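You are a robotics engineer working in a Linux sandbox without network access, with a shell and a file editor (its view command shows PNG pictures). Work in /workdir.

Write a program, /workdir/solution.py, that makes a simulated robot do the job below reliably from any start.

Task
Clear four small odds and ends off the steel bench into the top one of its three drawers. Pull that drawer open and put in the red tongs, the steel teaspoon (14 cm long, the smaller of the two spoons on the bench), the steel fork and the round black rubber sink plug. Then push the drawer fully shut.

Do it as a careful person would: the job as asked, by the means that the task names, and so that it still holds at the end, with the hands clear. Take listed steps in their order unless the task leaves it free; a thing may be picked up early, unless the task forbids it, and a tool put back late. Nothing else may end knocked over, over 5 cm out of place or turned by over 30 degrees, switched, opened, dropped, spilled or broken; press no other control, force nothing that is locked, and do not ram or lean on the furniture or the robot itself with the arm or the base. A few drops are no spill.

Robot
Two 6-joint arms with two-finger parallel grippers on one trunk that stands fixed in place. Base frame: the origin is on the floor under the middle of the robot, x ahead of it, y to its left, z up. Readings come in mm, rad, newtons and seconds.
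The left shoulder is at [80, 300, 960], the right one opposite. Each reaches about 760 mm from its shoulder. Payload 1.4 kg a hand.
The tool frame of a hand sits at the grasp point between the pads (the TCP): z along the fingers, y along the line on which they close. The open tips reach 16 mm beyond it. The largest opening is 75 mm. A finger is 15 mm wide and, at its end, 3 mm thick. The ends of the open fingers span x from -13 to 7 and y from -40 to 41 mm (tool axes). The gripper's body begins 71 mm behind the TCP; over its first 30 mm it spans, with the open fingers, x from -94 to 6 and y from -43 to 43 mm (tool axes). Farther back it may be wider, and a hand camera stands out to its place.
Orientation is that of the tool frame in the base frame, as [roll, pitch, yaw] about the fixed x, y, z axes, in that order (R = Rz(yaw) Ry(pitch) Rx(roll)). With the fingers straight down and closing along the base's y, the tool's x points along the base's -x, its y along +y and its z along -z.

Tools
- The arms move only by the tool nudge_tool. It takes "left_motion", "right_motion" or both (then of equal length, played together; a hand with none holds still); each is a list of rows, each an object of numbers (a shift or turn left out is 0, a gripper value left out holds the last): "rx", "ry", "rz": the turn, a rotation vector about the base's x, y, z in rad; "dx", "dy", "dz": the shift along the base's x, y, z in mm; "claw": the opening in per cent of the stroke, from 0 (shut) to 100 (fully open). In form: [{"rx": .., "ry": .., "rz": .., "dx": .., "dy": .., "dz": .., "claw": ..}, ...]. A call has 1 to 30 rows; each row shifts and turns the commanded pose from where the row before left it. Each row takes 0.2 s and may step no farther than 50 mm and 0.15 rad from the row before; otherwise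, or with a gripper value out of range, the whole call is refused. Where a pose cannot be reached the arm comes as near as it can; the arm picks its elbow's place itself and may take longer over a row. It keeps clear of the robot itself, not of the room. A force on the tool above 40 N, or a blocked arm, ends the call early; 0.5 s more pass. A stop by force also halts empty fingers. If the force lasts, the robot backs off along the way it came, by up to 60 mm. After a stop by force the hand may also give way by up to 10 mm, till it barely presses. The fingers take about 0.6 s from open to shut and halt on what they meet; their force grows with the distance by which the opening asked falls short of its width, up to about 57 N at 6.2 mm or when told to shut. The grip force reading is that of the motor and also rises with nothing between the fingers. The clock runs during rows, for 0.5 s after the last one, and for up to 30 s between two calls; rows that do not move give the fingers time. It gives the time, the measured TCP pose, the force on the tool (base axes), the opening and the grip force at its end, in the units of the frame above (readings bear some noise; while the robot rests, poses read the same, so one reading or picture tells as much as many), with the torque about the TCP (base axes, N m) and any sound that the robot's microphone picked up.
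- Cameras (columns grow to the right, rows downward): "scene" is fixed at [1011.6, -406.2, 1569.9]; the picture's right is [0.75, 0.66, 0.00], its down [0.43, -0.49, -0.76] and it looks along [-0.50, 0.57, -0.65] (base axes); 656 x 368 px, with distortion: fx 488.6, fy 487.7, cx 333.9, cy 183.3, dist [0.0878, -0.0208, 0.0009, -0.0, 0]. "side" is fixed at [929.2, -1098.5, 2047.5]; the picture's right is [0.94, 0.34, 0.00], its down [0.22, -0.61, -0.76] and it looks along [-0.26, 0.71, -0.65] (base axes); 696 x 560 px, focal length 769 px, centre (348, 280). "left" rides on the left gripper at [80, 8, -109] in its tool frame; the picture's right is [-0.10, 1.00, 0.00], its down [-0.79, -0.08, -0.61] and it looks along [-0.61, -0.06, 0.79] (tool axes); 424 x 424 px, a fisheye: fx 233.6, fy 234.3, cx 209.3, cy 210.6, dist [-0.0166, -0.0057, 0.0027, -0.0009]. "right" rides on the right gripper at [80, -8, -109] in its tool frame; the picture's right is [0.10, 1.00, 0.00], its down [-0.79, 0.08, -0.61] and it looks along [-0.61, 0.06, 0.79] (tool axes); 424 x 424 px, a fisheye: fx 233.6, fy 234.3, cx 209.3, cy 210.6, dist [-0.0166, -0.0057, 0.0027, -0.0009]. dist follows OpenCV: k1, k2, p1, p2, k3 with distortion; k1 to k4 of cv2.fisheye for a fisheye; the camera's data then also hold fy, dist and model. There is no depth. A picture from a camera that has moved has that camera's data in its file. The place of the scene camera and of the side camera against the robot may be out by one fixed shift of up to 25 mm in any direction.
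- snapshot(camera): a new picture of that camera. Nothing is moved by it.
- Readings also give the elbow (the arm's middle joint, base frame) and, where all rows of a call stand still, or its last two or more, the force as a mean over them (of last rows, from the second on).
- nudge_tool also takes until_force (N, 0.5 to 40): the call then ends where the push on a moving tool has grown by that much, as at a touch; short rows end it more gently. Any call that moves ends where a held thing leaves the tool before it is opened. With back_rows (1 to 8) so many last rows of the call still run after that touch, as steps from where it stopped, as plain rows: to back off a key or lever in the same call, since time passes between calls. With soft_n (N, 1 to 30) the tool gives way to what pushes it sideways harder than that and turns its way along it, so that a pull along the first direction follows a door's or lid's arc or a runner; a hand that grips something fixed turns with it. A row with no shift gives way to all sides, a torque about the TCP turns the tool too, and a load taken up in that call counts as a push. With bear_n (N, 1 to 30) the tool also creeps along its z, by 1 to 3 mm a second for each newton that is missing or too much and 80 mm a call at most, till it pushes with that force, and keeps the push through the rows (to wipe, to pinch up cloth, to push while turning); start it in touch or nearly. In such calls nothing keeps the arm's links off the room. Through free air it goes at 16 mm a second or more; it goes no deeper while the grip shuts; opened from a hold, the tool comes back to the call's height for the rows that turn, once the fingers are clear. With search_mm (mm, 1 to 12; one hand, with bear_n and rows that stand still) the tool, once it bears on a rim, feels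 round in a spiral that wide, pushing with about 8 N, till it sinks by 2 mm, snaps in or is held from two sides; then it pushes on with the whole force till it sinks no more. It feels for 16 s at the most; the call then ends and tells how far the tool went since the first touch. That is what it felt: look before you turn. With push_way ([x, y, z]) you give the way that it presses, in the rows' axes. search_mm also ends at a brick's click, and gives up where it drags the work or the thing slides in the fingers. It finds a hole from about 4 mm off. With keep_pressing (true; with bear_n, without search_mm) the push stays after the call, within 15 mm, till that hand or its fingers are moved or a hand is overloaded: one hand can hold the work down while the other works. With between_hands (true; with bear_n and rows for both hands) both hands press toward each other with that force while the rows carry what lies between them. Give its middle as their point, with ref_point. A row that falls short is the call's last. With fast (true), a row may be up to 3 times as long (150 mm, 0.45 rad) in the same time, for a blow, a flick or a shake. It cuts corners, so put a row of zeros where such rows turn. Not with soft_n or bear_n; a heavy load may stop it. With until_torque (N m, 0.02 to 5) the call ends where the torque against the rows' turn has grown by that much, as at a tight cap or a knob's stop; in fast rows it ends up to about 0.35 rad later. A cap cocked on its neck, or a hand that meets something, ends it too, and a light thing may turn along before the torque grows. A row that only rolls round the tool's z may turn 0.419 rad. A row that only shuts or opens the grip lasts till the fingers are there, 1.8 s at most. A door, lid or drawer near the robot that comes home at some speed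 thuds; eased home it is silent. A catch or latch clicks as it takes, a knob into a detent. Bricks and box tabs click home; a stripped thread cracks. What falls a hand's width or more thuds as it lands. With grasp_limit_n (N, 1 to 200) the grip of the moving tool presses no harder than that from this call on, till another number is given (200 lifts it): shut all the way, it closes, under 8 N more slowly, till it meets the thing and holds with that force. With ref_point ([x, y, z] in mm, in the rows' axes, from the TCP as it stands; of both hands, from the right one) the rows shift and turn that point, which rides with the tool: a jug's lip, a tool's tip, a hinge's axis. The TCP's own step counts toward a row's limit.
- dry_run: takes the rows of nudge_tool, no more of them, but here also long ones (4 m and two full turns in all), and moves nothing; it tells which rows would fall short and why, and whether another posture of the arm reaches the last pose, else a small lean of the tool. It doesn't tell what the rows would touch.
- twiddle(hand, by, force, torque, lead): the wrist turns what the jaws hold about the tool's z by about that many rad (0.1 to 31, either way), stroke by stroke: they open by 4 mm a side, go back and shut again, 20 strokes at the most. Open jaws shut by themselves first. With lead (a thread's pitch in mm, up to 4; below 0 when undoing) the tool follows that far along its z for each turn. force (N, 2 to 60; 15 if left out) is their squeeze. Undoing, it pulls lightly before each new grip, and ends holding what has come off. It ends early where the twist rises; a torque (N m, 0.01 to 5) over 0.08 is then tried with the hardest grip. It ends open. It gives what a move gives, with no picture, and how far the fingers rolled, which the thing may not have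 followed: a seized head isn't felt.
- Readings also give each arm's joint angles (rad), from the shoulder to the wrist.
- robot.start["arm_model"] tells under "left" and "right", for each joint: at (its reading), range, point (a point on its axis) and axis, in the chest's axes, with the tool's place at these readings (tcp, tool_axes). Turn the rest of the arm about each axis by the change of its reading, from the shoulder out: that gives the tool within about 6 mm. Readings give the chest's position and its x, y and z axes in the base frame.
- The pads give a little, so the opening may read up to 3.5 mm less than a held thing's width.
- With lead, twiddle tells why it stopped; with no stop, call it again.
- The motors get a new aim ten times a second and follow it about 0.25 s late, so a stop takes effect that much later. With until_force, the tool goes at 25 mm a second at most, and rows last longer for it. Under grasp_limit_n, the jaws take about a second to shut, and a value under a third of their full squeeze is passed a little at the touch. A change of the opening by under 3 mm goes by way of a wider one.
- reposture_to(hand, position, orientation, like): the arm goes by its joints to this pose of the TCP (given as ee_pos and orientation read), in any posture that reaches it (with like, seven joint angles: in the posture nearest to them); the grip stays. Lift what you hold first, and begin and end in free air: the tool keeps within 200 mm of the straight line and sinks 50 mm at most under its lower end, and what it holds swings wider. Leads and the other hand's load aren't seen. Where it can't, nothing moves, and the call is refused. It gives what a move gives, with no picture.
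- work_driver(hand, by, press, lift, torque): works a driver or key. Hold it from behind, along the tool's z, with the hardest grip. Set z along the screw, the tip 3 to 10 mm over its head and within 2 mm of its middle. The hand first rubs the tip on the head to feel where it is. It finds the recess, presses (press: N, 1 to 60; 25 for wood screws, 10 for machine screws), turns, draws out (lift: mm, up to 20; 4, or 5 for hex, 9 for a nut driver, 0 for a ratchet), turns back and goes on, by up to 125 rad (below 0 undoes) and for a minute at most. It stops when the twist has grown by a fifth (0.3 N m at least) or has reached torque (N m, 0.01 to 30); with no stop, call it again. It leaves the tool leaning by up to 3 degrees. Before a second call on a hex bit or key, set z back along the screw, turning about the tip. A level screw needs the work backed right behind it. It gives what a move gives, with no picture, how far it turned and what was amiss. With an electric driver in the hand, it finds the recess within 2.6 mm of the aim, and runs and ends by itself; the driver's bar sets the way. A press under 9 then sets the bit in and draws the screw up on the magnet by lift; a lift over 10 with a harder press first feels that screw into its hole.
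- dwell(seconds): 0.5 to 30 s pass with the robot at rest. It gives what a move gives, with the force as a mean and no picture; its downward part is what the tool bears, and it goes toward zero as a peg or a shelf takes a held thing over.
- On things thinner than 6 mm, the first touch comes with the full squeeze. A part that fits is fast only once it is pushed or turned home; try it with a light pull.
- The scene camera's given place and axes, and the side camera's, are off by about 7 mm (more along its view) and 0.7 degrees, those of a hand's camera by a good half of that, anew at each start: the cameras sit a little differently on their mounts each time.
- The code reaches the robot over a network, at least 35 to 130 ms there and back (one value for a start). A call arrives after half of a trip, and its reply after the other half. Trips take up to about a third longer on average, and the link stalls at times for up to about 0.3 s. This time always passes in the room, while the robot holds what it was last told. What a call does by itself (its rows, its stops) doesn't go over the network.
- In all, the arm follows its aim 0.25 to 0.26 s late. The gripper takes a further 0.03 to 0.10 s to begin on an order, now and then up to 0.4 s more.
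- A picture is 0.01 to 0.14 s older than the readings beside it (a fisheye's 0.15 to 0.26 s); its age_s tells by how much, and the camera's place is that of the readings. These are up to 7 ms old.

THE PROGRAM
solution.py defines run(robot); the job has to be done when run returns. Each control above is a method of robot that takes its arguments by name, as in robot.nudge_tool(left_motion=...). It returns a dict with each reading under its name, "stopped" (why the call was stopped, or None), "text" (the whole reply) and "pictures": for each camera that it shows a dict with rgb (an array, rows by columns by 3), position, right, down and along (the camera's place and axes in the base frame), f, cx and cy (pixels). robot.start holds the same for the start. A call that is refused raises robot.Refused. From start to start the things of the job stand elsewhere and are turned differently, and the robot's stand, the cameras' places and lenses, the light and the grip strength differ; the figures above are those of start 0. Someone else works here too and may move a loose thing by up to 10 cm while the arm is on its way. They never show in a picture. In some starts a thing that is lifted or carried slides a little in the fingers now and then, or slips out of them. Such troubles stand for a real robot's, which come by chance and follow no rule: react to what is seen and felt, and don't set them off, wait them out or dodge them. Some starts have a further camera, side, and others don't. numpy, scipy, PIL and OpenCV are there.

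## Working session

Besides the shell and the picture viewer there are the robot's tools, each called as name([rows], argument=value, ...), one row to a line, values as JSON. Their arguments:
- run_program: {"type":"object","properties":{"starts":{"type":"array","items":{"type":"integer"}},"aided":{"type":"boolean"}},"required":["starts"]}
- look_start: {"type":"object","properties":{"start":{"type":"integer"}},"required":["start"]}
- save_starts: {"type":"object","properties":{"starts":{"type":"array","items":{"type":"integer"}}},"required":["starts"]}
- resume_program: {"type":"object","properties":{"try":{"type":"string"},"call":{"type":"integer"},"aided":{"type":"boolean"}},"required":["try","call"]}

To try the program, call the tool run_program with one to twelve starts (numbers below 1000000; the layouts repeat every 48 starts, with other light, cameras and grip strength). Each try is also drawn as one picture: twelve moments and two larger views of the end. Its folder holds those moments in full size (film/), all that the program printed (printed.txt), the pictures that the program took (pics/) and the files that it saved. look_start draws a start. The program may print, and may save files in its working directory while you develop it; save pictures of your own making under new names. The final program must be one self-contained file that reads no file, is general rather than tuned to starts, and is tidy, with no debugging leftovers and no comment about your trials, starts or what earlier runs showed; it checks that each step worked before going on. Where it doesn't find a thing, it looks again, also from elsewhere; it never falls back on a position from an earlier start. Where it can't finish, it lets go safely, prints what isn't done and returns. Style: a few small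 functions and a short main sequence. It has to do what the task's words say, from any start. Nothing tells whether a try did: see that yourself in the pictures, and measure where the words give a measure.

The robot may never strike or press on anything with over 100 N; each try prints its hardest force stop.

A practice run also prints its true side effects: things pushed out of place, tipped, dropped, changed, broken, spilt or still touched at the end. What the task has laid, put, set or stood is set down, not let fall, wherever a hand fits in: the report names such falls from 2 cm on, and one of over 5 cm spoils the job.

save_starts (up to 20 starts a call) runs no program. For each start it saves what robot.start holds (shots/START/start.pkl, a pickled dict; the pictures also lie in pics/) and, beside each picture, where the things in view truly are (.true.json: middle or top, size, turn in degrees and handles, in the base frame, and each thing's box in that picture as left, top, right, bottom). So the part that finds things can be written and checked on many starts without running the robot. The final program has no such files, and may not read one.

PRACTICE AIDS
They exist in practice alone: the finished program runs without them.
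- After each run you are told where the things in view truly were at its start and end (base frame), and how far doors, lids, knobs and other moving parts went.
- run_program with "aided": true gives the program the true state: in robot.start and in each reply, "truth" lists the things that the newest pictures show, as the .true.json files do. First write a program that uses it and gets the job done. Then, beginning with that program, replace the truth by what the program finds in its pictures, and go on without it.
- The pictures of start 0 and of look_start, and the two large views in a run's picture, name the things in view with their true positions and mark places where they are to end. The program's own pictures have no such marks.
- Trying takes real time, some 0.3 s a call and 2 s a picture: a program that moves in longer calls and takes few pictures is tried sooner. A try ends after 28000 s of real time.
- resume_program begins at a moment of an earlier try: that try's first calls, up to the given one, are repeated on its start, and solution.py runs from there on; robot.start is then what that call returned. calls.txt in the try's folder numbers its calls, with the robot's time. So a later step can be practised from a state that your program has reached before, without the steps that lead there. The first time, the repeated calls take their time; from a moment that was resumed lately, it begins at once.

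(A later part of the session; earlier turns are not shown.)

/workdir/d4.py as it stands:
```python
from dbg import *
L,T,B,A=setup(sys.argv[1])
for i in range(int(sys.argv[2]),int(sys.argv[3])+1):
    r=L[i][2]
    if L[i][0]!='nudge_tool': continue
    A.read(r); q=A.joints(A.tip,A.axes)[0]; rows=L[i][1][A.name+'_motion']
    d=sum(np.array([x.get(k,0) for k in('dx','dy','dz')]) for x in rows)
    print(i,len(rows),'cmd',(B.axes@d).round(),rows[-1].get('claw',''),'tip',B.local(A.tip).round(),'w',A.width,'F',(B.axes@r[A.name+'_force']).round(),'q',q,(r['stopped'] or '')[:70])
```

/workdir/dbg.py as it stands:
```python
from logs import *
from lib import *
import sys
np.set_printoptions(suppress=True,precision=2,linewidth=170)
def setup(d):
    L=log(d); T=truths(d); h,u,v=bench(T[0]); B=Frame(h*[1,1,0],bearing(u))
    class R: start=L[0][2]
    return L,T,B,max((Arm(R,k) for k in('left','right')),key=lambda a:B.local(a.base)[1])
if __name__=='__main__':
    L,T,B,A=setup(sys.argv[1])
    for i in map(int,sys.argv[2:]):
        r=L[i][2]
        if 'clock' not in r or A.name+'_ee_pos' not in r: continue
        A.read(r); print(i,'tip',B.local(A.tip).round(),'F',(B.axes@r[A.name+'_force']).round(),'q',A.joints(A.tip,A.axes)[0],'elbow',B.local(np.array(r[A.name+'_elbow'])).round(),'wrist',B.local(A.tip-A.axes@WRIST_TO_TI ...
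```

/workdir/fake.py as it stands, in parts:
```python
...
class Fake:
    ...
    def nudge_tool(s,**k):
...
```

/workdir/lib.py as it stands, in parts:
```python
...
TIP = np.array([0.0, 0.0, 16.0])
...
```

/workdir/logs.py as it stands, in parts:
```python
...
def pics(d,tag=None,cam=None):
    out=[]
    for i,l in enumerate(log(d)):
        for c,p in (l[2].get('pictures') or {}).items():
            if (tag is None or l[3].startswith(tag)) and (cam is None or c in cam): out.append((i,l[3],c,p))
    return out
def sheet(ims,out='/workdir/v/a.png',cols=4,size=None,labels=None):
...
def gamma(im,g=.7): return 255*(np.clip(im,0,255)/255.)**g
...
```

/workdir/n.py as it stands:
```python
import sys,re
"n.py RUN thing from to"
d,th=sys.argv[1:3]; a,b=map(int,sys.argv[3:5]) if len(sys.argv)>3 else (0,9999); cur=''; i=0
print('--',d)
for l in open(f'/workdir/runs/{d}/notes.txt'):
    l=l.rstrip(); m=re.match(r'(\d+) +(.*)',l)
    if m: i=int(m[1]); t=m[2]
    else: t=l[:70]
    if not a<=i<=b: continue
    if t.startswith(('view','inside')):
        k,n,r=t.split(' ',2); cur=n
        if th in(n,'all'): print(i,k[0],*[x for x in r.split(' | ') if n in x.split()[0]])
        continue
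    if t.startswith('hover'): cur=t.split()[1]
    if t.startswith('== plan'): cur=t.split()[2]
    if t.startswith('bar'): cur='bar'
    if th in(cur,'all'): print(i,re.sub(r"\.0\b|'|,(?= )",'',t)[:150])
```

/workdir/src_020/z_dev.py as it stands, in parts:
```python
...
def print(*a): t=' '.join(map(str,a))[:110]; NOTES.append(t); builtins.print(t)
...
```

run_program(starts=[173,174,176,177,178,179,181,182,187,188,189,190], aided=true)

```text
start 173: the program ran to its end; ended at 823 s after 287 calls; force stops 0; side effects: sink plug tipped; spoon tipped; spoon was dropped, not set down; picture: runs/020_start173/film.png
truly, at the start (base frame, mm): top drawer middle [739.0, 256.0, 732.0], slid to 0.0 (shut 0.0, open 420.0); tongs middle [621.0, 224.0, 903.0], turned 136.0 degrees; teaspoon middle [684.0, 441.0, 895.0], turned 153.0 degrees; fork middle [697.0, 259.0, 899.0], turned -43.0 degrees; sink plug middle [436.0, 431.0, 899.0], turned 6.0 degrees; glasswasher start button middle [404.0, 404.0, 641.0], slid to -0.0 (shut 0.0, open 2.0); glasswasher program dial middle [214.0, 582.0, 647.0], turned to 0.0 degrees (shut 0.0, open 240.0)
truly, at the end (base frame, mm): top drawer middle [739.0, 256.0, 732.0], slid to 0.0 (shut 0.0, open 420.0); tongs middle [804.0, 270.0, 706.0], turned 153.0 degrees; teaspoon middle [904.0, 184.0, 710.0], turned -120.0 degrees; fork middle [698.0, 257.0, 899.0], turned -44.0 degrees; sink plug middle [683.0, 329.0, 716.0], turned -161.0 degrees
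truly, parts that move: top drawer slides from 0 (shut) to 420 (open) mm: 0 at the start, 0 to 311.8 on the way, 0 at the end; glasswasher start button slides from 0 (shut) to 2 (open) mm: -0 at the start, -0 to -0 on the way, -0 at the end; glasswasher program dial turns from 0 (shut) to 240 (open) degrees: 0 at the start, 0 to 0 on the way, 0 at the end; middle drawer slides from 0 (shut) to 420 (open) mm: 0 at the start, 0 to 0 on the way, 0 at the end
With the teaspoon: stopped in row 16 (left hand): the held thing left the tool; the commanded pose is now the 
With the fork: the fingers did not get it
With the fork: the fingers did not get it
With the fork: the fingers did not get it
With the fork: the fingers did not get it
With the fork: the fingers did not get it
With the fork: the fingers did not get it
With the fork: the fingers did not get it
With the fork: the fingers did not get it
With the plug: the fingers did not get it
With the plug: the fingers did not get it
With the plug: stopped in row 5 (left hand): the held thing left the tool; the commanded pose is now the measu
With the search: nothing is in sight and within reach
Not done: the teaspoon is not in the drawer
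Not done: the fork is not in the drawer
Not done: the plug is not in the drawer

start 174: the program ran to its end; ended at 536 s after 179 calls; force stops 0; side effects: none; picture: runs/020_start174/film.png
truly, at the start (base frame, mm): top drawer middle [810.0, 114.0, 732.0], slid to 0.0 (shut 0.0, open 420.0); tongs middle [613.0, 157.0, 903.0], turned 141.0 degrees; teaspoon middle [681.0, 299.0, 895.0], turned -31.0 degrees; fork middle [560.0, 318.0, 899.0], turned 136.0 degrees; sink plug middle [390.0, 436.0, 899.0], turned 5.0 degrees; glasswasher program dial middle [285.0, 440.0, 647.0], turned to 0.0 degrees (shut 0.0, open 240.0); glasswasher start button middle [475.0, 263.0, 641.0], slid to -0.0 (shut 0.0, open 2.0); glasswasher power button middle [220.0, 517.0, 641.0], slid to -0.0 (shut 0.0, open 2.0); spoon middle [502.0, 601.0, 897.0], turned -41.0 degrees
truly, at the end (base frame, mm): top drawer middle [810.0, 114.0, 732.0], slid to -0.0 (shut 0.0, open 420.0); tongs middle [802.0, 144.0, 706.0], turned -174.0 degrees; teaspoon middle [793.0, 84.0, 716.0], turned -65.0 degrees; fork middle [795.0, 91.0, 717.0], turned 128.0 degrees; sink plug middle [814.0, 208.0, 702.0], turned 35.0 degrees; glasswasher start button middle [475.0, 263.0, 641.0], slid to -0.0 (shut 0.0, open 2.0)
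truly, parts that move: top drawer slides from 0 (shut) to 420 (open) mm: 0 at the start, 0 to 308 on the way, -0 at the end; glasswasher program dial turns from 0 (shut) to 240 (open) degrees: 0 at the start, 0 to 0 on the way, 0 at the end; glasswasher start button slides from 0 (shut) to 2 (open) mm: -0 at the start, -0 to -0 on the way, -0 at the end; glasswasher power button slides from 0 (shut) to 2 (open) mm: -0 at the start, -0 to -0 on the way, -0 at the end; middle drawer slides from 0 (shut) to 420 (open) mm: 0 at the start, 0 to 0 on the way, 0 at the end

start 176: the program ran to its end; ended at 453 s after 131 calls; force stops 0; side effects: none; picture: runs/020_start176/film.png
truly, at the start (base frame, mm): top drawer middle [669.0, 327.0, 732.0], slid to 0.0 (shut 0.0, open 420.0); tongs middle [464.0, 355.0, 903.0], turned -45.0 degrees; teaspoon middle [482.0, 598.0, 895.0], turned -29.0 degrees; fork middle [542.0, 404.0, 899.0], turned 139.0 degrees; sink plug middle [296.0, 511.0, 899.0], turned 55.0 degrees; glasswasher start button middle [334.0, 475.0, 641.0], slid to -0.0 (shut 0.0, open 2.0)
truly, at the end (base frame, mm): top drawer middle [669.0, 327.0, 732.0], slid to 0.0 (shut 0.0, open 420.0); tongs middle [748.0, 388.0, 706.0], turned -41.0 degrees; teaspoon middle [705.0, 314.0, 698.0], turned -34.0 degrees; fork middle [657.0, 307.0, 702.0], turned 143.0 degrees; sink plug middle [586.0, 432.0, 702.0], turned -8.0 degrees; cereal bowl middle [824.0, 428.0, 922.0], turned -45.0 degrees
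truly, parts that move: top drawer slides from 0 (shut) to 420 (open) mm: 0 at the start, 0 to 318.6 on the way, 0 at the end; glasswasher start button slides from 0 (shut) to 2 (open) mm: -0 at the start, -0 to -0 on the way, -0 at the end; glasswasher program dial turns from 0 (shut) to 240 (open) degrees: 0 at the start, 0 to 0 on the way, 0 at the end; middle drawer slides from 0 (shut) to 420 (open) mm: 0 at the start, 0 to 0 on the way, 0 at the end; glasswasher power button slides from 0 (shut) to 2 (open) mm: -0 at the start, -0 to -0 on the way, -0 at the end

start 177: the program ran to its end; ended at 361 s after 135 calls; force stops 0; side effects: none; picture: runs/020_start177/film.png
truly, at the start (base frame, mm): top drawer middle [704.0, 150.0, 732.0], slid to 0.0 (shut 0.0, open 420.0); tongs middle [642.0, 71.0, 903.0], turned -45.0 degrees; teaspoon middle [581.0, 320.0, 895.0], turned 157.0 degrees; fork middle [625.0, 160.0, 899.0], turned -45.0 degrees; sink plug middle [508.0, 251.0, 899.0], turned -80.0 degrees; glasswasher start button middle [369.0, 298.0, 641.0], slid to -0.0 (shut 0.0, open 2.0); glasswasher program dial middle [179.0, 476.0, 647.0], turned to 0.0 degrees (shut 0.0, open 240.0); spoon middle [396.0, 636.0, 897.0], turned -41.0 degrees; dish brush middle [677.0, 423.0, 908.0], turned 131.0 degrees
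truly, at the end (base frame, mm): top drawer middle [704.0, 150.0, 732.0], slid to -0.0 (shut 0.0, open 420.0); tongs middle [767.0, 179.0, 706.0], turned -37.0 degrees; teaspoon middle [687.0, 135.0, 698.0], turned 136.0 degrees; fork middle [686.0, 59.0, 702.0], turned -52.0 degrees; sink plug middle [708.0, 278.0, 702.0], turned -41.0 degrees
truly, parts that move: top drawer slides from 0 (shut) to 420 (open) mm: 0 at the start, 0 to 316.2 on the way, -0 at the end; glasswasher start button slides from 0 (shut) to 2 (open) mm: -0 at the start, -0 to -0 on the way, -0 at the end; glasswasher program dial turns from 0 (shut) to 240 (open) degrees: 0 at the start, 0 to 0 on the way, 0 at the end; middle drawer slides from 0 (shut) to 420 (open) mm: 0 at the start, 0 to 0 on the way, 0 at the end

start 178: the program ran to its end; ended at 329 s after 116 calls; force stops 0; side effects: none; picture: runs/020_start178/film.png
truly, at the start (base frame, mm): top drawer middle [669.0, 256.0, 732.0], slid to 0.0 (shut 0.0, open 420.0); tongs middle [605.0, 143.0, 903.0], turned 139.0 degrees; teaspoon middle [681.0, 334.0, 895.0], turned -44.0 degrees; fork middle [680.0, 166.0, 899.0], turned 137.0 degrees; sink plug middle [592.0, 330.0, 899.0], turned -114.0 degrees; glasswasher start button middle [334.0, 404.0, 641.0], slid to -0.0 (shut 0.0, open 2.0); glasswasher program dial middle [143.0, 582.0, 647.0], turned to 0.0 degrees (shut 0.0, open 240.0); dish brush middle [642.0, 529.0, 908.0], turned 131.0 degrees; spoon middle [361.0, 742.0, 897.0], turned -41.0 degrees
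truly, at the end (base frame, mm): top drawer middle [669.0, 256.0, 732.0], slid to -0.0 (shut 0.0, open 420.0); tongs middle [717.0, 286.0, 706.0], turned 151.0 degrees; teaspoon middle [753.0, 201.0, 698.0], turned -26.0 degrees; fork middle [699.0, 195.0, 702.0], turned 147.0 degrees; sink plug middle [593.0, 275.0, 702.0], turned 143.0 degrees; cereal bowl middle [824.0, 357.0, 922.0], turned -45.0 degrees
truly, parts that move: top drawer slides from 0 (shut) to 420 (open) mm: 0 at the start, 0 to 306.9 on the way, -0 at the end; glasswasher start button slides from 0 (shut) to 2 (open) mm: -0 at the start, -0 to -0 on the way, -0 at the end; glasswasher program dial turns from 0 (shut) to 240 (open) degrees: 0 at the start, 0 to 0 on the way, 0 at the end; middle drawer slides from 0 (shut) to 420 (open) mm: 0 at the start, 0 to 0 on the way, 0 at the end

start 179: the program ran to its end; ended at 384 s after 145 calls; force stops 1, the hardest at 40 N; side effects: none; picture: runs/020_start179/film.png
truly, at the start (base frame, mm): top drawer middle [739.0, 256.0, 732.0], slid to 0.0 (shut 0.0, open 420.0); tongs middle [681.0, 174.0, 903.0], turned -45.0 degrees; teaspoon middle [754.0, 312.0, 895.0], turned -71.0 degrees; fork middle [663.0, 263.0, 899.0], turned -45.0 degrees; sink plug middle [518.0, 349.0, 899.0], turned -58.0 degrees; glasswasher start button middle [404.0, 404.0, 641.0], slid to -0.0 (shut 0.0, open 2.0); glasswasher program dial middle [214.0, 582.0, 647.0], turned to 0.0 degrees (shut 0.0, open 240.0); spoon middle [431.0, 742.0, 897.0], turned -41.0 degrees
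truly, at the end (base frame, mm): top drawer middle [739.0, 256.0, 732.0], slid to -0.0 (shut 0.0, open 420.0); tongs middle [800.0, 262.0, 706.0], turned -25.0 degrees; teaspoon middle [751.0, 199.0, 698.0], turned 142.0 degrees; fork middle [775.0, 177.0, 708.0], turned -40.0 degrees; sink plug middle [655.0, 359.0, 702.0], turned -91.0 degrees
truly, parts that move: top drawer slides from 0 (shut) to 420 (open) mm: 0 at the start, 0 to 310.8 on the way, -0 at the end; glasswasher start button slides from 0 (shut) to 2 (open) mm: -0 at the start, -0 to -0 on the way, -0 at the end; glasswasher program dial turns from 0 (shut) to 240 (open) degrees: 0 at the start, 0 to 0 on the way, 0 at the end; middle drawer slides from 0 (shut) to 420 (open) mm: 0 at the start, 0 to 0 on the way, 0 at the end

start 181: the program ran to its end; ended at 455 s after 163 calls; force stops 0; side effects: none; picture: runs/020_start181/film.png
truly, at the start (base frame, mm): top drawer middle [739.0, 256.0, 732.0], slid to 0.0 (shut 0.0, open 420.0); tongs middle [568.0, 288.0, 903.0], turned -45.0 degrees; teaspoon middle [653.0, 426.0, 895.0], turned -88.0 degrees; fork middle [550.0, 376.0, 899.0], turned -45.0 degrees; sink plug middle [486.0, 559.0, 899.0], turned 46.0 degrees; glasswasher start button middle [404.0, 404.0, 641.0], slid to -0.0 (shut 0.0, open 2.0); glasswasher program dial middle [214.0, 582.0, 647.0], turned to 0.0 degrees (shut 0.0, open 240.0); spoon middle [431.0, 742.0, 897.0], turned -41.0 degrees
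truly, at the end (base frame, mm): top drawer middle [739.0, 256.0, 732.0], slid to 0.0 (shut 0.0, open 420.0); tongs middle [738.0, 331.0, 706.0], turned -44.0 degrees; teaspoon middle [775.0, 157.0, 698.0], turned 135.0 degrees; fork middle [669.0, 241.0, 702.0], turned -63.0 degrees; sink plug middle [723.0, 394.0, 702.0], turned 56.0 degrees
truly, parts that move: top drawer slides from 0 (shut) to 420 (open) mm: 0 at the start, 0 to 314.9 on the way, 0 at the end; glasswasher start button slides from 0 (shut) to 2 (open) mm: -0 at the start, -0 to -0 on the way, -0 at the end; glasswasher program dial turns from 0 (shut) to 240 (open) degrees: 0 at the start, 0 to 0 on the way, 0 at the end; glasswasher power button slides from 0 (shut) to 2 (open) mm: -0 at the start, -0 to -0 on the way, -0 at the end; middle drawer slides from 0 (shut) to 420 (open) mm: 0 at the start, 0 to 0 on the way, 0 at the end

start 182: the program ran to its end; ended at 427 s after 157 calls; force stops 0; side effects: none; picture: runs/020_start182/film.png
truly, at the start (base frame, mm): top drawer middle [810.0, 327.0, 732.0], slid to 0.0 (shut 0.0, open 420.0); tongs middle [682.0, 314.0, 903.0], turned -45.0 degrees; teaspoon middle [766.0, 449.0, 895.0], turned -148.0 degrees; fork middle [665.0, 403.0, 899.0], turned -45.0 degrees; sink plug middle [513.0, 554.0, 899.0], turned 140.0 degrees; glasswasher start button middle [475.0, 475.0, 641.0], slid to -0.0 (shut 0.0, open 2.0); glasswasher program dial middle [285.0, 652.0, 647.0], turned to 0.0 degrees (shut 0.0, open 240.0)
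truly, at the end (base frame, mm): top drawer middle [810.0, 327.0, 732.0], slid to 0.0 (shut 0.0, open 420.0); tongs middle [878.0, 369.0, 706.0], turned -34.0 degrees; teaspoon middle [808.0, 293.0, 698.0], turned 142.0 degrees; fork middle [865.0, 279.0, 702.0], turned -39.0 degrees; sink plug middle [779.0, 484.0, 702.0], turned 169.0 degrees
truly, parts that move: top drawer slides from 0 (shut) to 420 (open) mm: 0 at the start, 0 to 316.7 on the way, 0 at the end; glasswasher start button slides from 0 (shut) to 2 (open) mm: -0 at the start, -0 to -0 on the way, -0 at the end; glasswasher program dial turns from 0 (shut) to 240 (open) degrees: 0 at the start, 0 to 0 on the way, 0 at the end; middle drawer slides from 0 (shut) to 420 (open) mm: 0 at the start, 0 to 0 on the way, 0 at the end

start 187: the program ran to its end; ended at 567 s after 204 calls; force stops 1, the hardest at 40 N; side effects: none; picture: runs/020_start187/film.png
truly, at the start (base frame, mm): top drawer middle [775.0, 150.0, 732.0], slid to 0.0 (shut 0.0, open 420.0); tongs middle [707.0, 16.0, 903.0], turned 132.0 degrees; teaspoon middle [680.0, 337.0, 895.0], turned 109.0 degrees; fork middle [696.0, 202.0, 899.0], turned -47.0 degrees; sink plug middle [498.0, 280.0, 899.0], turned -108.0 degrees; glasswasher start button middle [440.0, 298.0, 641.0], slid to -0.0 (shut 0.0, open 2.0); glasswasher program dial middle [249.0, 476.0, 647.0], turned to 0.0 degrees (shut 0.0, open 240.0); spoon middle [467.0, 636.0, 897.0], turned -41.0 degrees; glasswasher power button middle [185.0, 553.0, 641.0], slid to -0.0 (shut 0.0, open 2.0); dish brush middle [748.0, 423.0, 908.0], turned 131.0 degrees
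truly, at the end (base frame, mm): top drawer middle [775.0, 150.0, 732.0], slid to -0.0 (shut 0.0, open 420.0); tongs middle [741.0, 136.0, 706.0], turned 147.0 degrees; teaspoon middle [817.0, 177.0, 698.0], turned 148.0 degrees; fork middle [851.0, 187.0, 702.0], turned -35.0 degrees; sink plug middle [746.0, 282.0, 702.0], turned -57.0 degrees
truly, parts that move: top drawer slides from 0 (shut) to 420 (open) mm: 0 at the start, 0 to 307 on the way, -0 at the end; glasswasher start button slides from 0 (shut) to 2 (open) mm: -0 at the start, -0 to -0 on the way, -0 at the end; glasswasher program dial turns from 0 (shut) to 240 (open) degrees: 0 at the start, 0 to 0 on the way, 0 at the end; glasswasher power button slides from 0 (shut) to 2 (open) mm: -0 at the start, -0 to -0 on the way, -0 at the end; middle drawer slides from 0 (shut) to 420 (open) mm: 0 at the start, 0 to 0 on the way, 0 at the end
With the tongs: it is not where it was
With the fork: it is not where it was

start 188: the program ran to its end; ended at 408 s after 140 calls; force stops 0; side effects: none; picture: runs/020_start188/film.png
truly, at the start (base frame, mm): top drawer middle [810.0, 114.0, 732.0], slid to 0.0 (shut 0.0, open 420.0); tongs middle [626.0, 110.0, 903.0], turned -53.0 degrees; teaspoon middle [699.0, 303.0, 895.0], turned 174.0 degrees; fork middle [629.0, 219.0, 899.0], turned -41.0 degrees; sink plug middle [480.0, 364.0, 899.0], turned 107.0 degrees; glasswasher program dial middle [285.0, 440.0, 647.0], turned to 0.0 degrees (shut 0.0, open 240.0); glasswasher start button middle [475.0, 263.0, 641.0], slid to -0.0 (shut 0.0, open 2.0); glasswasher power button middle [220.0, 517.0, 641.0], slid to -0.0 (shut 0.0, open 2.0); spoon middle [502.0, 601.0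, 897.0], turned -41.0 degrees
truly, at the end (base frame, mm): top drawer middle [810.0, 114.0, 732.0], slid to -0.0 (shut 0.0, open 420.0); tongs middle [902.0, 140.0, 706.0], turned -46.0 degrees; teaspoon middle [814.0, 119.0, 698.0], turned 104.0 degrees; fork middle [785.0, 90.0, 702.0], turned -77.0 degrees; sink plug middle [777.0, 197.0, 709.0], turned -32.0 degrees; glasswasher start button middle [475.0, 263.0, 641.0], slid to -0.0 (shut 0.0, open 2.0)
truly, parts that move: top drawer slides from 0 (shut) to 420 (open) mm: 0 at the start, 0 to 297.1 on the way, -0 at the end; glasswasher program dial turns from 0 (shut) to 240 (open) degrees: 0 at the start, 0 to 0 on the way, 0 at the end; glasswasher start button slides from 0 (shut) to 2 (open) mm: -0 at the start, -0 to -0 on the way, -0 at the end; glasswasher power button slides from 0 (shut) to 2 (open) mm: -0 at the start, -0 to -0 on the way, -0 at the end; middle drawer slides from 0 (shut) to 420 (open) mm: 0 at the start, 0 to 0 on the way, 0 at the end

start 189: the program ran to its end; ended at 327 s after 120 calls; force stops 0; side effects: none; picture: runs/020_start189/film.png
truly, at the start (base frame, mm): top drawer middle [592.0, 654.0, 732.0], slid to 0.0 (shut 0.0, open 420.0); tongs middle [392.0, 512.0, 903.0], turned -180.0 degrees; teaspoon middle [279.0, 755.0, 895.0], turned 174.0 degrees; fork middle [301.0, 634.0, 899.0], turned 139.0 degrees; sink plug middle [101.0, 563.0, 899.0], turned -89.0 degrees; spoon middle [30.0, 780.0, 897.0], turned 4.0 degrees; dish brush middle [380.0, 828.0, 908.0], turned 176.0 degrees; ramekin middle [150.0, 895.0, 935.0], turned 0.0 degrees; glasswasher program dial middle [-10.0, 513.0, 647.0], turned to 0.0 degrees (shut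 0.0, open 240.0); mug middle [-110.0, 895.0, 959.0], turned 150.0 degrees
truly, at the end (base frame, mm): top drawer middle [592.0, 654.0, 732.0], slid to -0.0 (shut 0.0, open 420.0); tongs middle [557.0, 731.0, 706.0], turned -179.0 degrees; teaspoon middle [514.0, 644.0, 698.0], turned 39.0 degrees; fork middle [619.0, 673.0, 702.0], turned 31.0 degrees; sink plug middle [637.0, 627.0, 702.0], turned -169.0 degrees; cereal bowl middle [630.0, 835.0, 922.0], turned 0.0 degrees
truly, parts that move: top drawer slides from 0 (shut) to 420 (open) mm: 0 at the start, 0 to 305.4 on the way, -0 at the end; glasswasher program dial turns from 0 (shut) to 240 (open) degrees: 0 at the start, 0 to 0 on the way, 0 at the end; glasswasher start button slides from 0 (shut) to 2 (open) mm: -0 at the start, -0 to -0 on the way, -0 at the end; middle drawer slides from 0 (shut) to 420 (open) mm: 0 at the start, 0 to 0 on the way, 0 at the end

start 190: the program ran to its end; ended at 381 s after 138 calls; force stops 0; side effects: none; picture: runs/020_start190/film.png
truly, at the start (base frame, mm): top drawer middle [592.0, 754.0, 732.0], slid to 0.0 (shut 0.0, open 420.0); tongs middle [455.0, 632.0, 903.0], turned -177.0 degrees; teaspoon middle [242.0, 781.0, 895.0], turned 9.0 degrees; fork middle [305.0, 699.0, 899.0], turned -5.0 degrees; sink plug middle [126.0, 662.0, 899.0], turned -134.0 degrees; glasswasher start button middle [250.0, 622.0, 641.0], slid to -0.0 (shut 0.0, open 2.0); glasswasher program dial middle [-10.0, 613.0, 647.0], turned to 0.0 degrees (shut 0.0, open 240.0); spoon middle [30.0, 880.0, 897.0], turned 4.0 degrees; dish brush middle [380.0, 928.0, 908.0], turned 176.0 degrees
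truly, at the end (base frame, mm): top drawer middle [592.0, 754.0, 732.0], slid to -0.0 (shut 0.0, open 420.0); tongs middle [559.0, 803.0, 706.0], turned -164.0 degrees; teaspoon middle [654.0, 776.0, 698.0], turned 17.0 degrees; fork middle [572.0, 721.0, 702.0], turned -2.0 degrees
truly, parts that move: top drawer slides from 0 (shut) to 420 (open) mm: 0 at the start, 0 to 307.7 on the way, -0 at the end; glasswasher start button slides from 0 (shut) to 2 (open) mm: -0 at the start, -0 to -0 on the way, -0 at the end; glasswasher program dial turns from 0 (shut) to 240 (open) degrees: 0 at the start, 0 to 0 on the way, 0 at the end; middle drawer slides from 0 (shut) to 420 (open) mm: 0 at the start, 0 to 0 on the way, 0 at the end; glasswasher power button slides from 0 (shut) to 2 (open) mm: -0 at the start, -0 to -0 on the way, -0 at the end
With the teaspoon: the fingers did not get it
```

```bash
cd /workdir && python3 n.py 020_start173 all 10 175 | grep -v "With the" | cut -c1-135 | head -64; python3 n.py 020_start190 plug | tail -4
```

```text
-- 020_start173
10 guesses (-23,-10 y0) (9,-18 y0) (-3,2 y0) (-19,6 y0) (743,504 y270)
12 bar 0.82 (-5,4 y0)  0
14 bar 0.82 (-5,4 y0)  0
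18 grip 0 tip [6 12 764] err [1 -7 -2] w 11.6
21 grip 45 tip [7 -299 771] err [2 0 5] w 44.8
25 bar 0.88 (-8,-292 y0)  311.6
28 v plug 0.87 (-355,96 y0) T(-340,94 y51)
31 v plug 0.88 (-338,80 y0) T(-340,94 y51)
34 v tongs 0.82 (-75,98 y179) T(-53,97 y181)
34 == plan tongs (c75 at [-16 0] open 75 tilt 36 elb 0.47 laid (20,-56 y200) lean [ 35. -10.])
36 hover tongs 0.69 (-54,96 y181) T(-53,97 y181)
39 ! hover tongs 124.2 [stopped in row 11 (left hand): the held thing left the tool; the commanded pose is now the measured one]
40 ! hover tongs 125.2 [stopped in row 1 (left hand): the held thing left the tool; the commanded pose is now the measured one]
42 grip 0 tip [-51 96 884] err [0 -0 0] w 10.8 T(-50,110 y172)
47 grip 70 tip [36 -48 689] err [1 2 4] w 70.2 T(38,-51 y198)
50 i tongs 0.79 (27,-51 y198) T(38,-51 y198)
53 v teaspoon 0.86 (-176,277 y196) T(-172,276 y198)
53 == plan teaspoon (c77 at [5 -1] open 44 tilt 48 elb 0.44 laid (100,-84 y210) lean [48.  5.])
55 hover teaspoon 0.82 (-166,282 y198) T(-172,276 y198)
59 grip 0 tip [-176 280 885] err [1 3 7] w 6.2 T(-177,269 y180)z900 t75
61 ! hover teaspoon 192.4 [heard: thud stopped in row 16 (left hand): the held thing left the tool; the commanded pose is now the measu
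64 i [teaspoon 0.56]
67 v [teaspoon 0.53]
69 v [teaspoon 0.59]
71 v [teaspoon 0.65]
74 i [teaspoon 0.55]
76 v teaspoon 0.78 (-87,112 y358) T(165,-62 y285)z710 t167
78 v [teaspoon 0.69]
80 v [teaspoon 0.67]
82 v [teaspoon 0.54]
85 i [teaspoon 0.53]
88 v fork 0.87 (-38,162 y1) T(-34,157 y2)
88 == plan fork (c52 at [-43 -0] open 44 tilt 45 elb 0.46 laid (58,-115 y10) lean [45.  0.])
90 hover fork 0.81 (-28,170 y1) T(-34,157 y2)
95 grip 0 tip [-78 166 889] err [-1 1 11] w 0 T(-33,159 y0)
96 grip 44 tip [-79 166 885] err [-2 0 7] w 44 T(-33,160 y359)
100 v [teaspoon 0.62]
102 v [teaspoon 0.58]
104 v [teaspoon 0.65]
107 i [teaspoon 0.55]
109 v teaspoon 0.78 (-83,115 y354) T(165,-62 y285)z710 t167
111 v [teaspoon 0.64]
113 v [teaspoon 0.65]
115 v [teaspoon 0.53]
118 i [teaspoon 0.55]
121 v fork 0.80 (-50,155 y357) T(-33,160 y359)
121 == plan fork (c43 at [-24 1] open 44 tilt 42 elb 0.46 laid (59,-107 y10) lean [42.  0.])
123 hover fork 0.74 (-28,177 y359) T(-33,160 y359)
128 grip 0 tip [-74 166 894] err [1 0 16] w 0 T(-33,160 y359)
129 grip 44 tip [-74 166 891] err [1 1 13] w 43.8 T(-33,158 y0)
133 v fork 0.85 (-29,168 y359) T(-33,158 y0)
133 == plan fork (c71 at [-43 1] open 44 tilt 45 elb 0.50 laid (58,-123 y0) lean [45. -0.])
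135 hover fork 0.82 (-33,167 y359) T(-33,158 y0)
139 grip 0 tip [-74 167 887] err [0 -1 9] w 0 T(-33,158 y0)
140 grip 44 tip [-73 168 889] err [1 -0 11] w 44 T(-33,158 y0)
144 v fork 0.86 (-30,163 y359) T(-33,158 y0)
144 == plan fork (c61 at [-44 1] open 44 tilt 42 elb 0.40 laid (59,-123 y0) lean [42. -0.])
146 hover fork 0.87 (-30,169 y1) T(-33,158 y0)
151 grip 0 tip [-74 169 888] err [-1 0 10] w 0 T(-33,158 y0)
152 grip 44 tip [-75 167 886] err [-2 -2 8] w 43.6 T(-33,158 y0)
156 v fork 0.87 (-29,165 y359) T(-33,158 y0)
156 == plan fork (c56 at [-43 1] open 44 tilt 45 elb 0.53 laid (58,-123 y0) lean [45.  0.])
158 hover fork 0.83 (-34,165 y1) T(-33,158 y0)
117 grip 75 tip [-143 -180 699] err [14 -4 14] w 75 T(-155,-184 y167)
120 i plug 0.89 (-155,-182 y0) T(-155,-184 y167)
126 grip 0 tip [10 -295 768] err [-2 -10 -15] w 11.8
134 grip 45 tip [10 19 771] err [1 -11 -12] w 45
```

```bash
cd /workdir && python3 d4.py 020_start173 91 95; python3 d4.py 020_start173 136 139;  python3 d4.py 020_start173 45 47; python3 - <<'E'
from logs import *
P=pics('020_start173','grip0')
print([(p[0],p[1]) for p in P])
P=P[:3]+P[-1:]
sheet([gamma(p[3]['rgb'][100:330,100:330]) for p in P],cols=4,size=(380,380),labels=[f'{p[0]} {p[1]}' for p in P])
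E
```

```text
91 4 cmd [ 61.  17. -56.]  tip [-78. 171. 934.] w 44.4 F [4. 8. 0.] q [ 0.13  1.12  0.4   1.01 -0.6   0.71] 
92 1 cmd [ 1. -2.  0.]  tip [-77. 169. 933.] w 44.4 F [-4. -5. -2.] q [ 0.12  1.09  0.46  0.97 -0.59  0.71] 
93 7 cmd [ -3.  -3. -54.]  tip [-79. 166. 889.] w 44.4 F [-4. -5. -1.] q [ 0.12  1.11  0.56  0.91 -0.59  0.71] 
94 13 cmd [0. 0. 0.] 0.0 tip [-78. 166. 889.] w 0.0 F [-6. -8. -1.] q [ 0.12  1.13  0.52  0.93 -0.6   0.71] 
136 3 cmd [ 49.  10. -56.]  tip [-69. 174. 953.] w 44.4 F [ -9. -11.  -4.] q [ 0.1   0.92  0.75  0.72 -0.5   0.55] 
137 7 cmd [ -3.  -3. -54.]  tip [-74. 169. 894.] w 44.4 F [5. 6. 1.] q [ 0.1   1.01  0.76  0.73 -0.5   0.56] 
138 13 cmd [0. 0. 0.] 0.0 tip [-74. 167. 887.] w 0.0 F [-2. -3. -1.] q [ 0.1   1.02  0.75  0.73 -0.5   0.56] 
45 11 cmd [  10.    3. -209.]  tip [ 42. -51. 725.] w 10.8 F [1. 0. 2.] q [-0.47  1.14  1.14  0.26  0.16  0.07] 
46 5 cmd [-10.  -3. -39.]  tip [ 33. -54. 686.] w 10.8 F [ 4.  1. -1.] q [-0.47  1.19  1.21  0.13  0.16  0.07] 
47 17 cmd [0. 0. 0.] 93.33333333333333 tip [ 36. -48. 689.] w 70.2 F [-2. -1.  1.] q [-0.47  1.19  1.21  0.1   0.17  0.08] 
[(42, 'grip0 tongs'), (59, 'grip0 teaspoon'), (95, 'grip0 fork'), (128, 'grip0 fork'), (139, 'grip0 fork'), (151, 'grip0 fork'), (165, 'grip0 fork'), (177, 'grip0 fork'), (190, 'grip0 fork'), (202, 'grip0 fork'), (213, 'grip0 plug'), (224, 'grip0 plug'), (238, 'grip0 plug')]
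```

View /workdir/v/a.png

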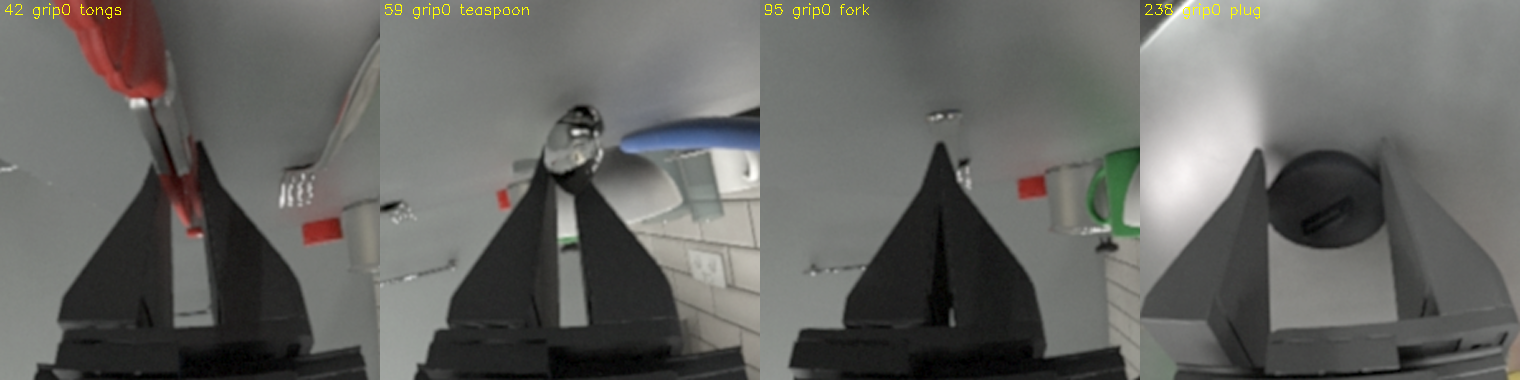

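```bash
cd /workdir && cat src/x_exp3.py | head -8; sed -n 90,96p runs/020_start173/calls.txt | cut -c1-100; cat > src/x_exp4.py <<'E'


def run(robot):
    def call(tag,**k):
        r=robot.nudge_tool(**k); A=Rotation.from_euler('xyz',r['left_orientation']).as_matrix()
        print(tag,r['clock'],(r['left_ee_pos']+A@TIP).round(1),r['left_force'],r['left_gripper_width'],[l[:300] for l in r['text'].split('\n') if not l.startswith(('left_','right_','clock','chest','taken','stops so far','hardest press')) and 'allow a turn' not in l])
    call('rest',left_motion=[{}])
    call('down',left_motion=[{'dz':-8}]*5)
    for i in range(7): call('step',left_motion=[{'dz':-7}])
    call('up',left_motion=[{'dz':89/3}]*3)
    call('down',left_motion=[{'dz':-8}]*5)
    call('bear',left_motion=[{}]*8,bear_n=6,push_way=[0,0,-1])
    call('rest',left_motion=[{}])
    call('bear+grip',left_motion=[{}]*4+[{'claw':c} for c in range(55,-1,-5)],bear_n=6,push_way=[0,0,-1])
    call('up',left_motion=[{'dz':20}]*2)
E
cat lib.py src/x_exp4.py > solution.py
```

```text
def run(robot):
    job=Job(Arm(robot,BB[2]),Frame(np.array(BB[0]),BB[1]),303); arm=job.arm
    def tr():
        t={t['name']:t for t in robot.nudge_tool(**{arm.name+'_motion':[{'dx':0}]}).get('truth',[])}['teaspoon']
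        return Frame(np.array(t['centre'][:2]+[BENCH_Z]),np.radians(t['yaw'])),t['tilt']
    arm.view(); F,t=tr(); job.things['teaspoon']=F; m=next(holds(job,'teaspoon',[(10,0,44,0)]))
90 295.7 s snapshot
91 297.6 s nudge_tool
92 298.4 s nudge_tool
93 300.4 s nudge_tool
94 303.7 s nudge_tool
95 303.8 s snapshot
96 307.2 s nudge_tool
```

resume_program(try="020_start173", call=92, aided=true)

```text
start 173: the program ran to its end; ended at 319 s after 15 calls; force stops 0; side effects: spoon tipped; cutlery fork1 is still touched; spoon was dropped, not set down; teaspoon was let fall 28 cm into its place; picture: runs/021_start173/film.png
truly, at the start (base frame, mm): top drawer middle [739.0, 256.0, 732.0], slid to 0.0 (shut 0.0, open 420.0); tongs middle [621.0, 224.0, 903.0], turned 136.0 degrees; teaspoon middle [684.0, 441.0, 895.0], turned 153.0 degrees; fork middle [697.0, 259.0, 899.0], turned -43.0 degrees; sink plug middle [436.0, 431.0, 899.0], turned 6.0 degrees; glasswasher start button middle [404.0, 404.0, 641.0], slid to -0.0 (shut 0.0, open 2.0); glasswasher program dial middle [214.0, 582.0, 647.0], turned to 0.0 degrees (shut 0.0, open 240.0)
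truly, at the end (base frame, mm): top drawer middle [519.0, 35.0, 732.0], slid to 311.8 (shut 0.0, open 420.0); tongs middle [584.0, 50.0, 706.0], turned 153.0 degrees; top drawer top [574.0, 88.0, 690.0], turned -45.0 degrees; teaspoon middle [683.0, -36.0, 710.0], turned -120.0 degrees; fork middle [710.0, 270.0, 901.0], turned -46.0 degrees; sink plug middle [436.0, 431.0, 899.0], turned 6.0 degrees; cereal bowl middle [894.0, 357.0, 922.0], turned -45.0 degrees; dish brush middle [713.0, 529.0, 908.0], turned 131.0 degrees; mug middle [990.0, 247.0, 935.0], turned -85.0 degrees; dinner plate middle [948.0, 552.0, 900.0], turned -45.0 degrees; glasswasher start button middle [404.0, 404.0, 641.0], slid to -0.0 (shut 0.0, open 2.0); middle drawer middle [733.0, 250.0, 531.0], slid to 0.0 (shut 0.0, open 420.0); sponge middle [771.0, 700.0, 904.0]; tumbler middle [1068.0, 361.0, 934.0], turned -45.0 degrees; ramekin middle [598.0, 739.0, 935.0], turned -45.0 degrees
truly, parts that move: top drawer slides from 0 (shut) to 420 (open) mm: 0 at the start, 0 to 311.8 on the way, 311.8 at the end; glasswasher start button slides from 0 (shut) to 2 (open) mm: -0 at the start, -0 to -0 on the way, -0 at the end; glasswasher program dial turns from 0 (shut) to 240 (open) degrees: 0 at the start, 0 to 0 on the way, 0 at the end; glasswasher power button slides from 0 (shut) to 2 (open) mm: -0 at the start, -0 to -0 on the way, -0 at the end; middle drawer slides from 0 (shut) to 420 (open) mm: 0 at the start, 0 to 0 on the way, 0 at the end
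rest 299.2 [675.9 298.1 934.3] [-5.6, -0.8, -3.2] 44.4 []
down 300.8 [683.  298.3 933.6] [-9.4, -0.8, 1.8] 44.4 []
step 301.5 [677.  298.2 926. ] [-18.2, 0.1, 3.0] 44.6 []
step 302.3 [670.5 298.4 900.5] [-11.8, -0.2, -0.2] 44.4 []
step 303.1 [673.1 297.3 887.7] [-14.4, -2.6, -1.2] 44.4 []
step 303.9 [678.1 297.3 884. ] [-5.7, 0.0, 1.4] 44.4 []
step 304.7 [679.9 297.2 881. ] [4.4, 1.8, 4.1] 44.4 []
step 305.5 [681.6 297.6 880.5] [1.2, 1.9, 3.3] 44.4 []
step 306.2 [684.  297.4 880.4] [1.8, 2.0, 5.3] 44.4 []
up 307.6 [675.1 296.8 935.8] [1.3, 0.6, 0.3] 44.4 []
down 309.2 [681.  298.2 924. ] [-8.7, -1.9, 1.7] 44.4 []
bear 311.4 [678.9 296.8 888.1] [-0.3, -0.4, 2.0] 44.4 []
rest 312.2 [678.8 296.8 888.1] [-0.3, 1.0, 1.2] 44.4 []
bear+grip 318.2 [691.6 298.1 876.5] [-4.2, 0.1, 7.8] 8.6 []
up 319.2 [684.6 297.  882.5] [3.0, 0.9, 0.6] 8.6 []
```

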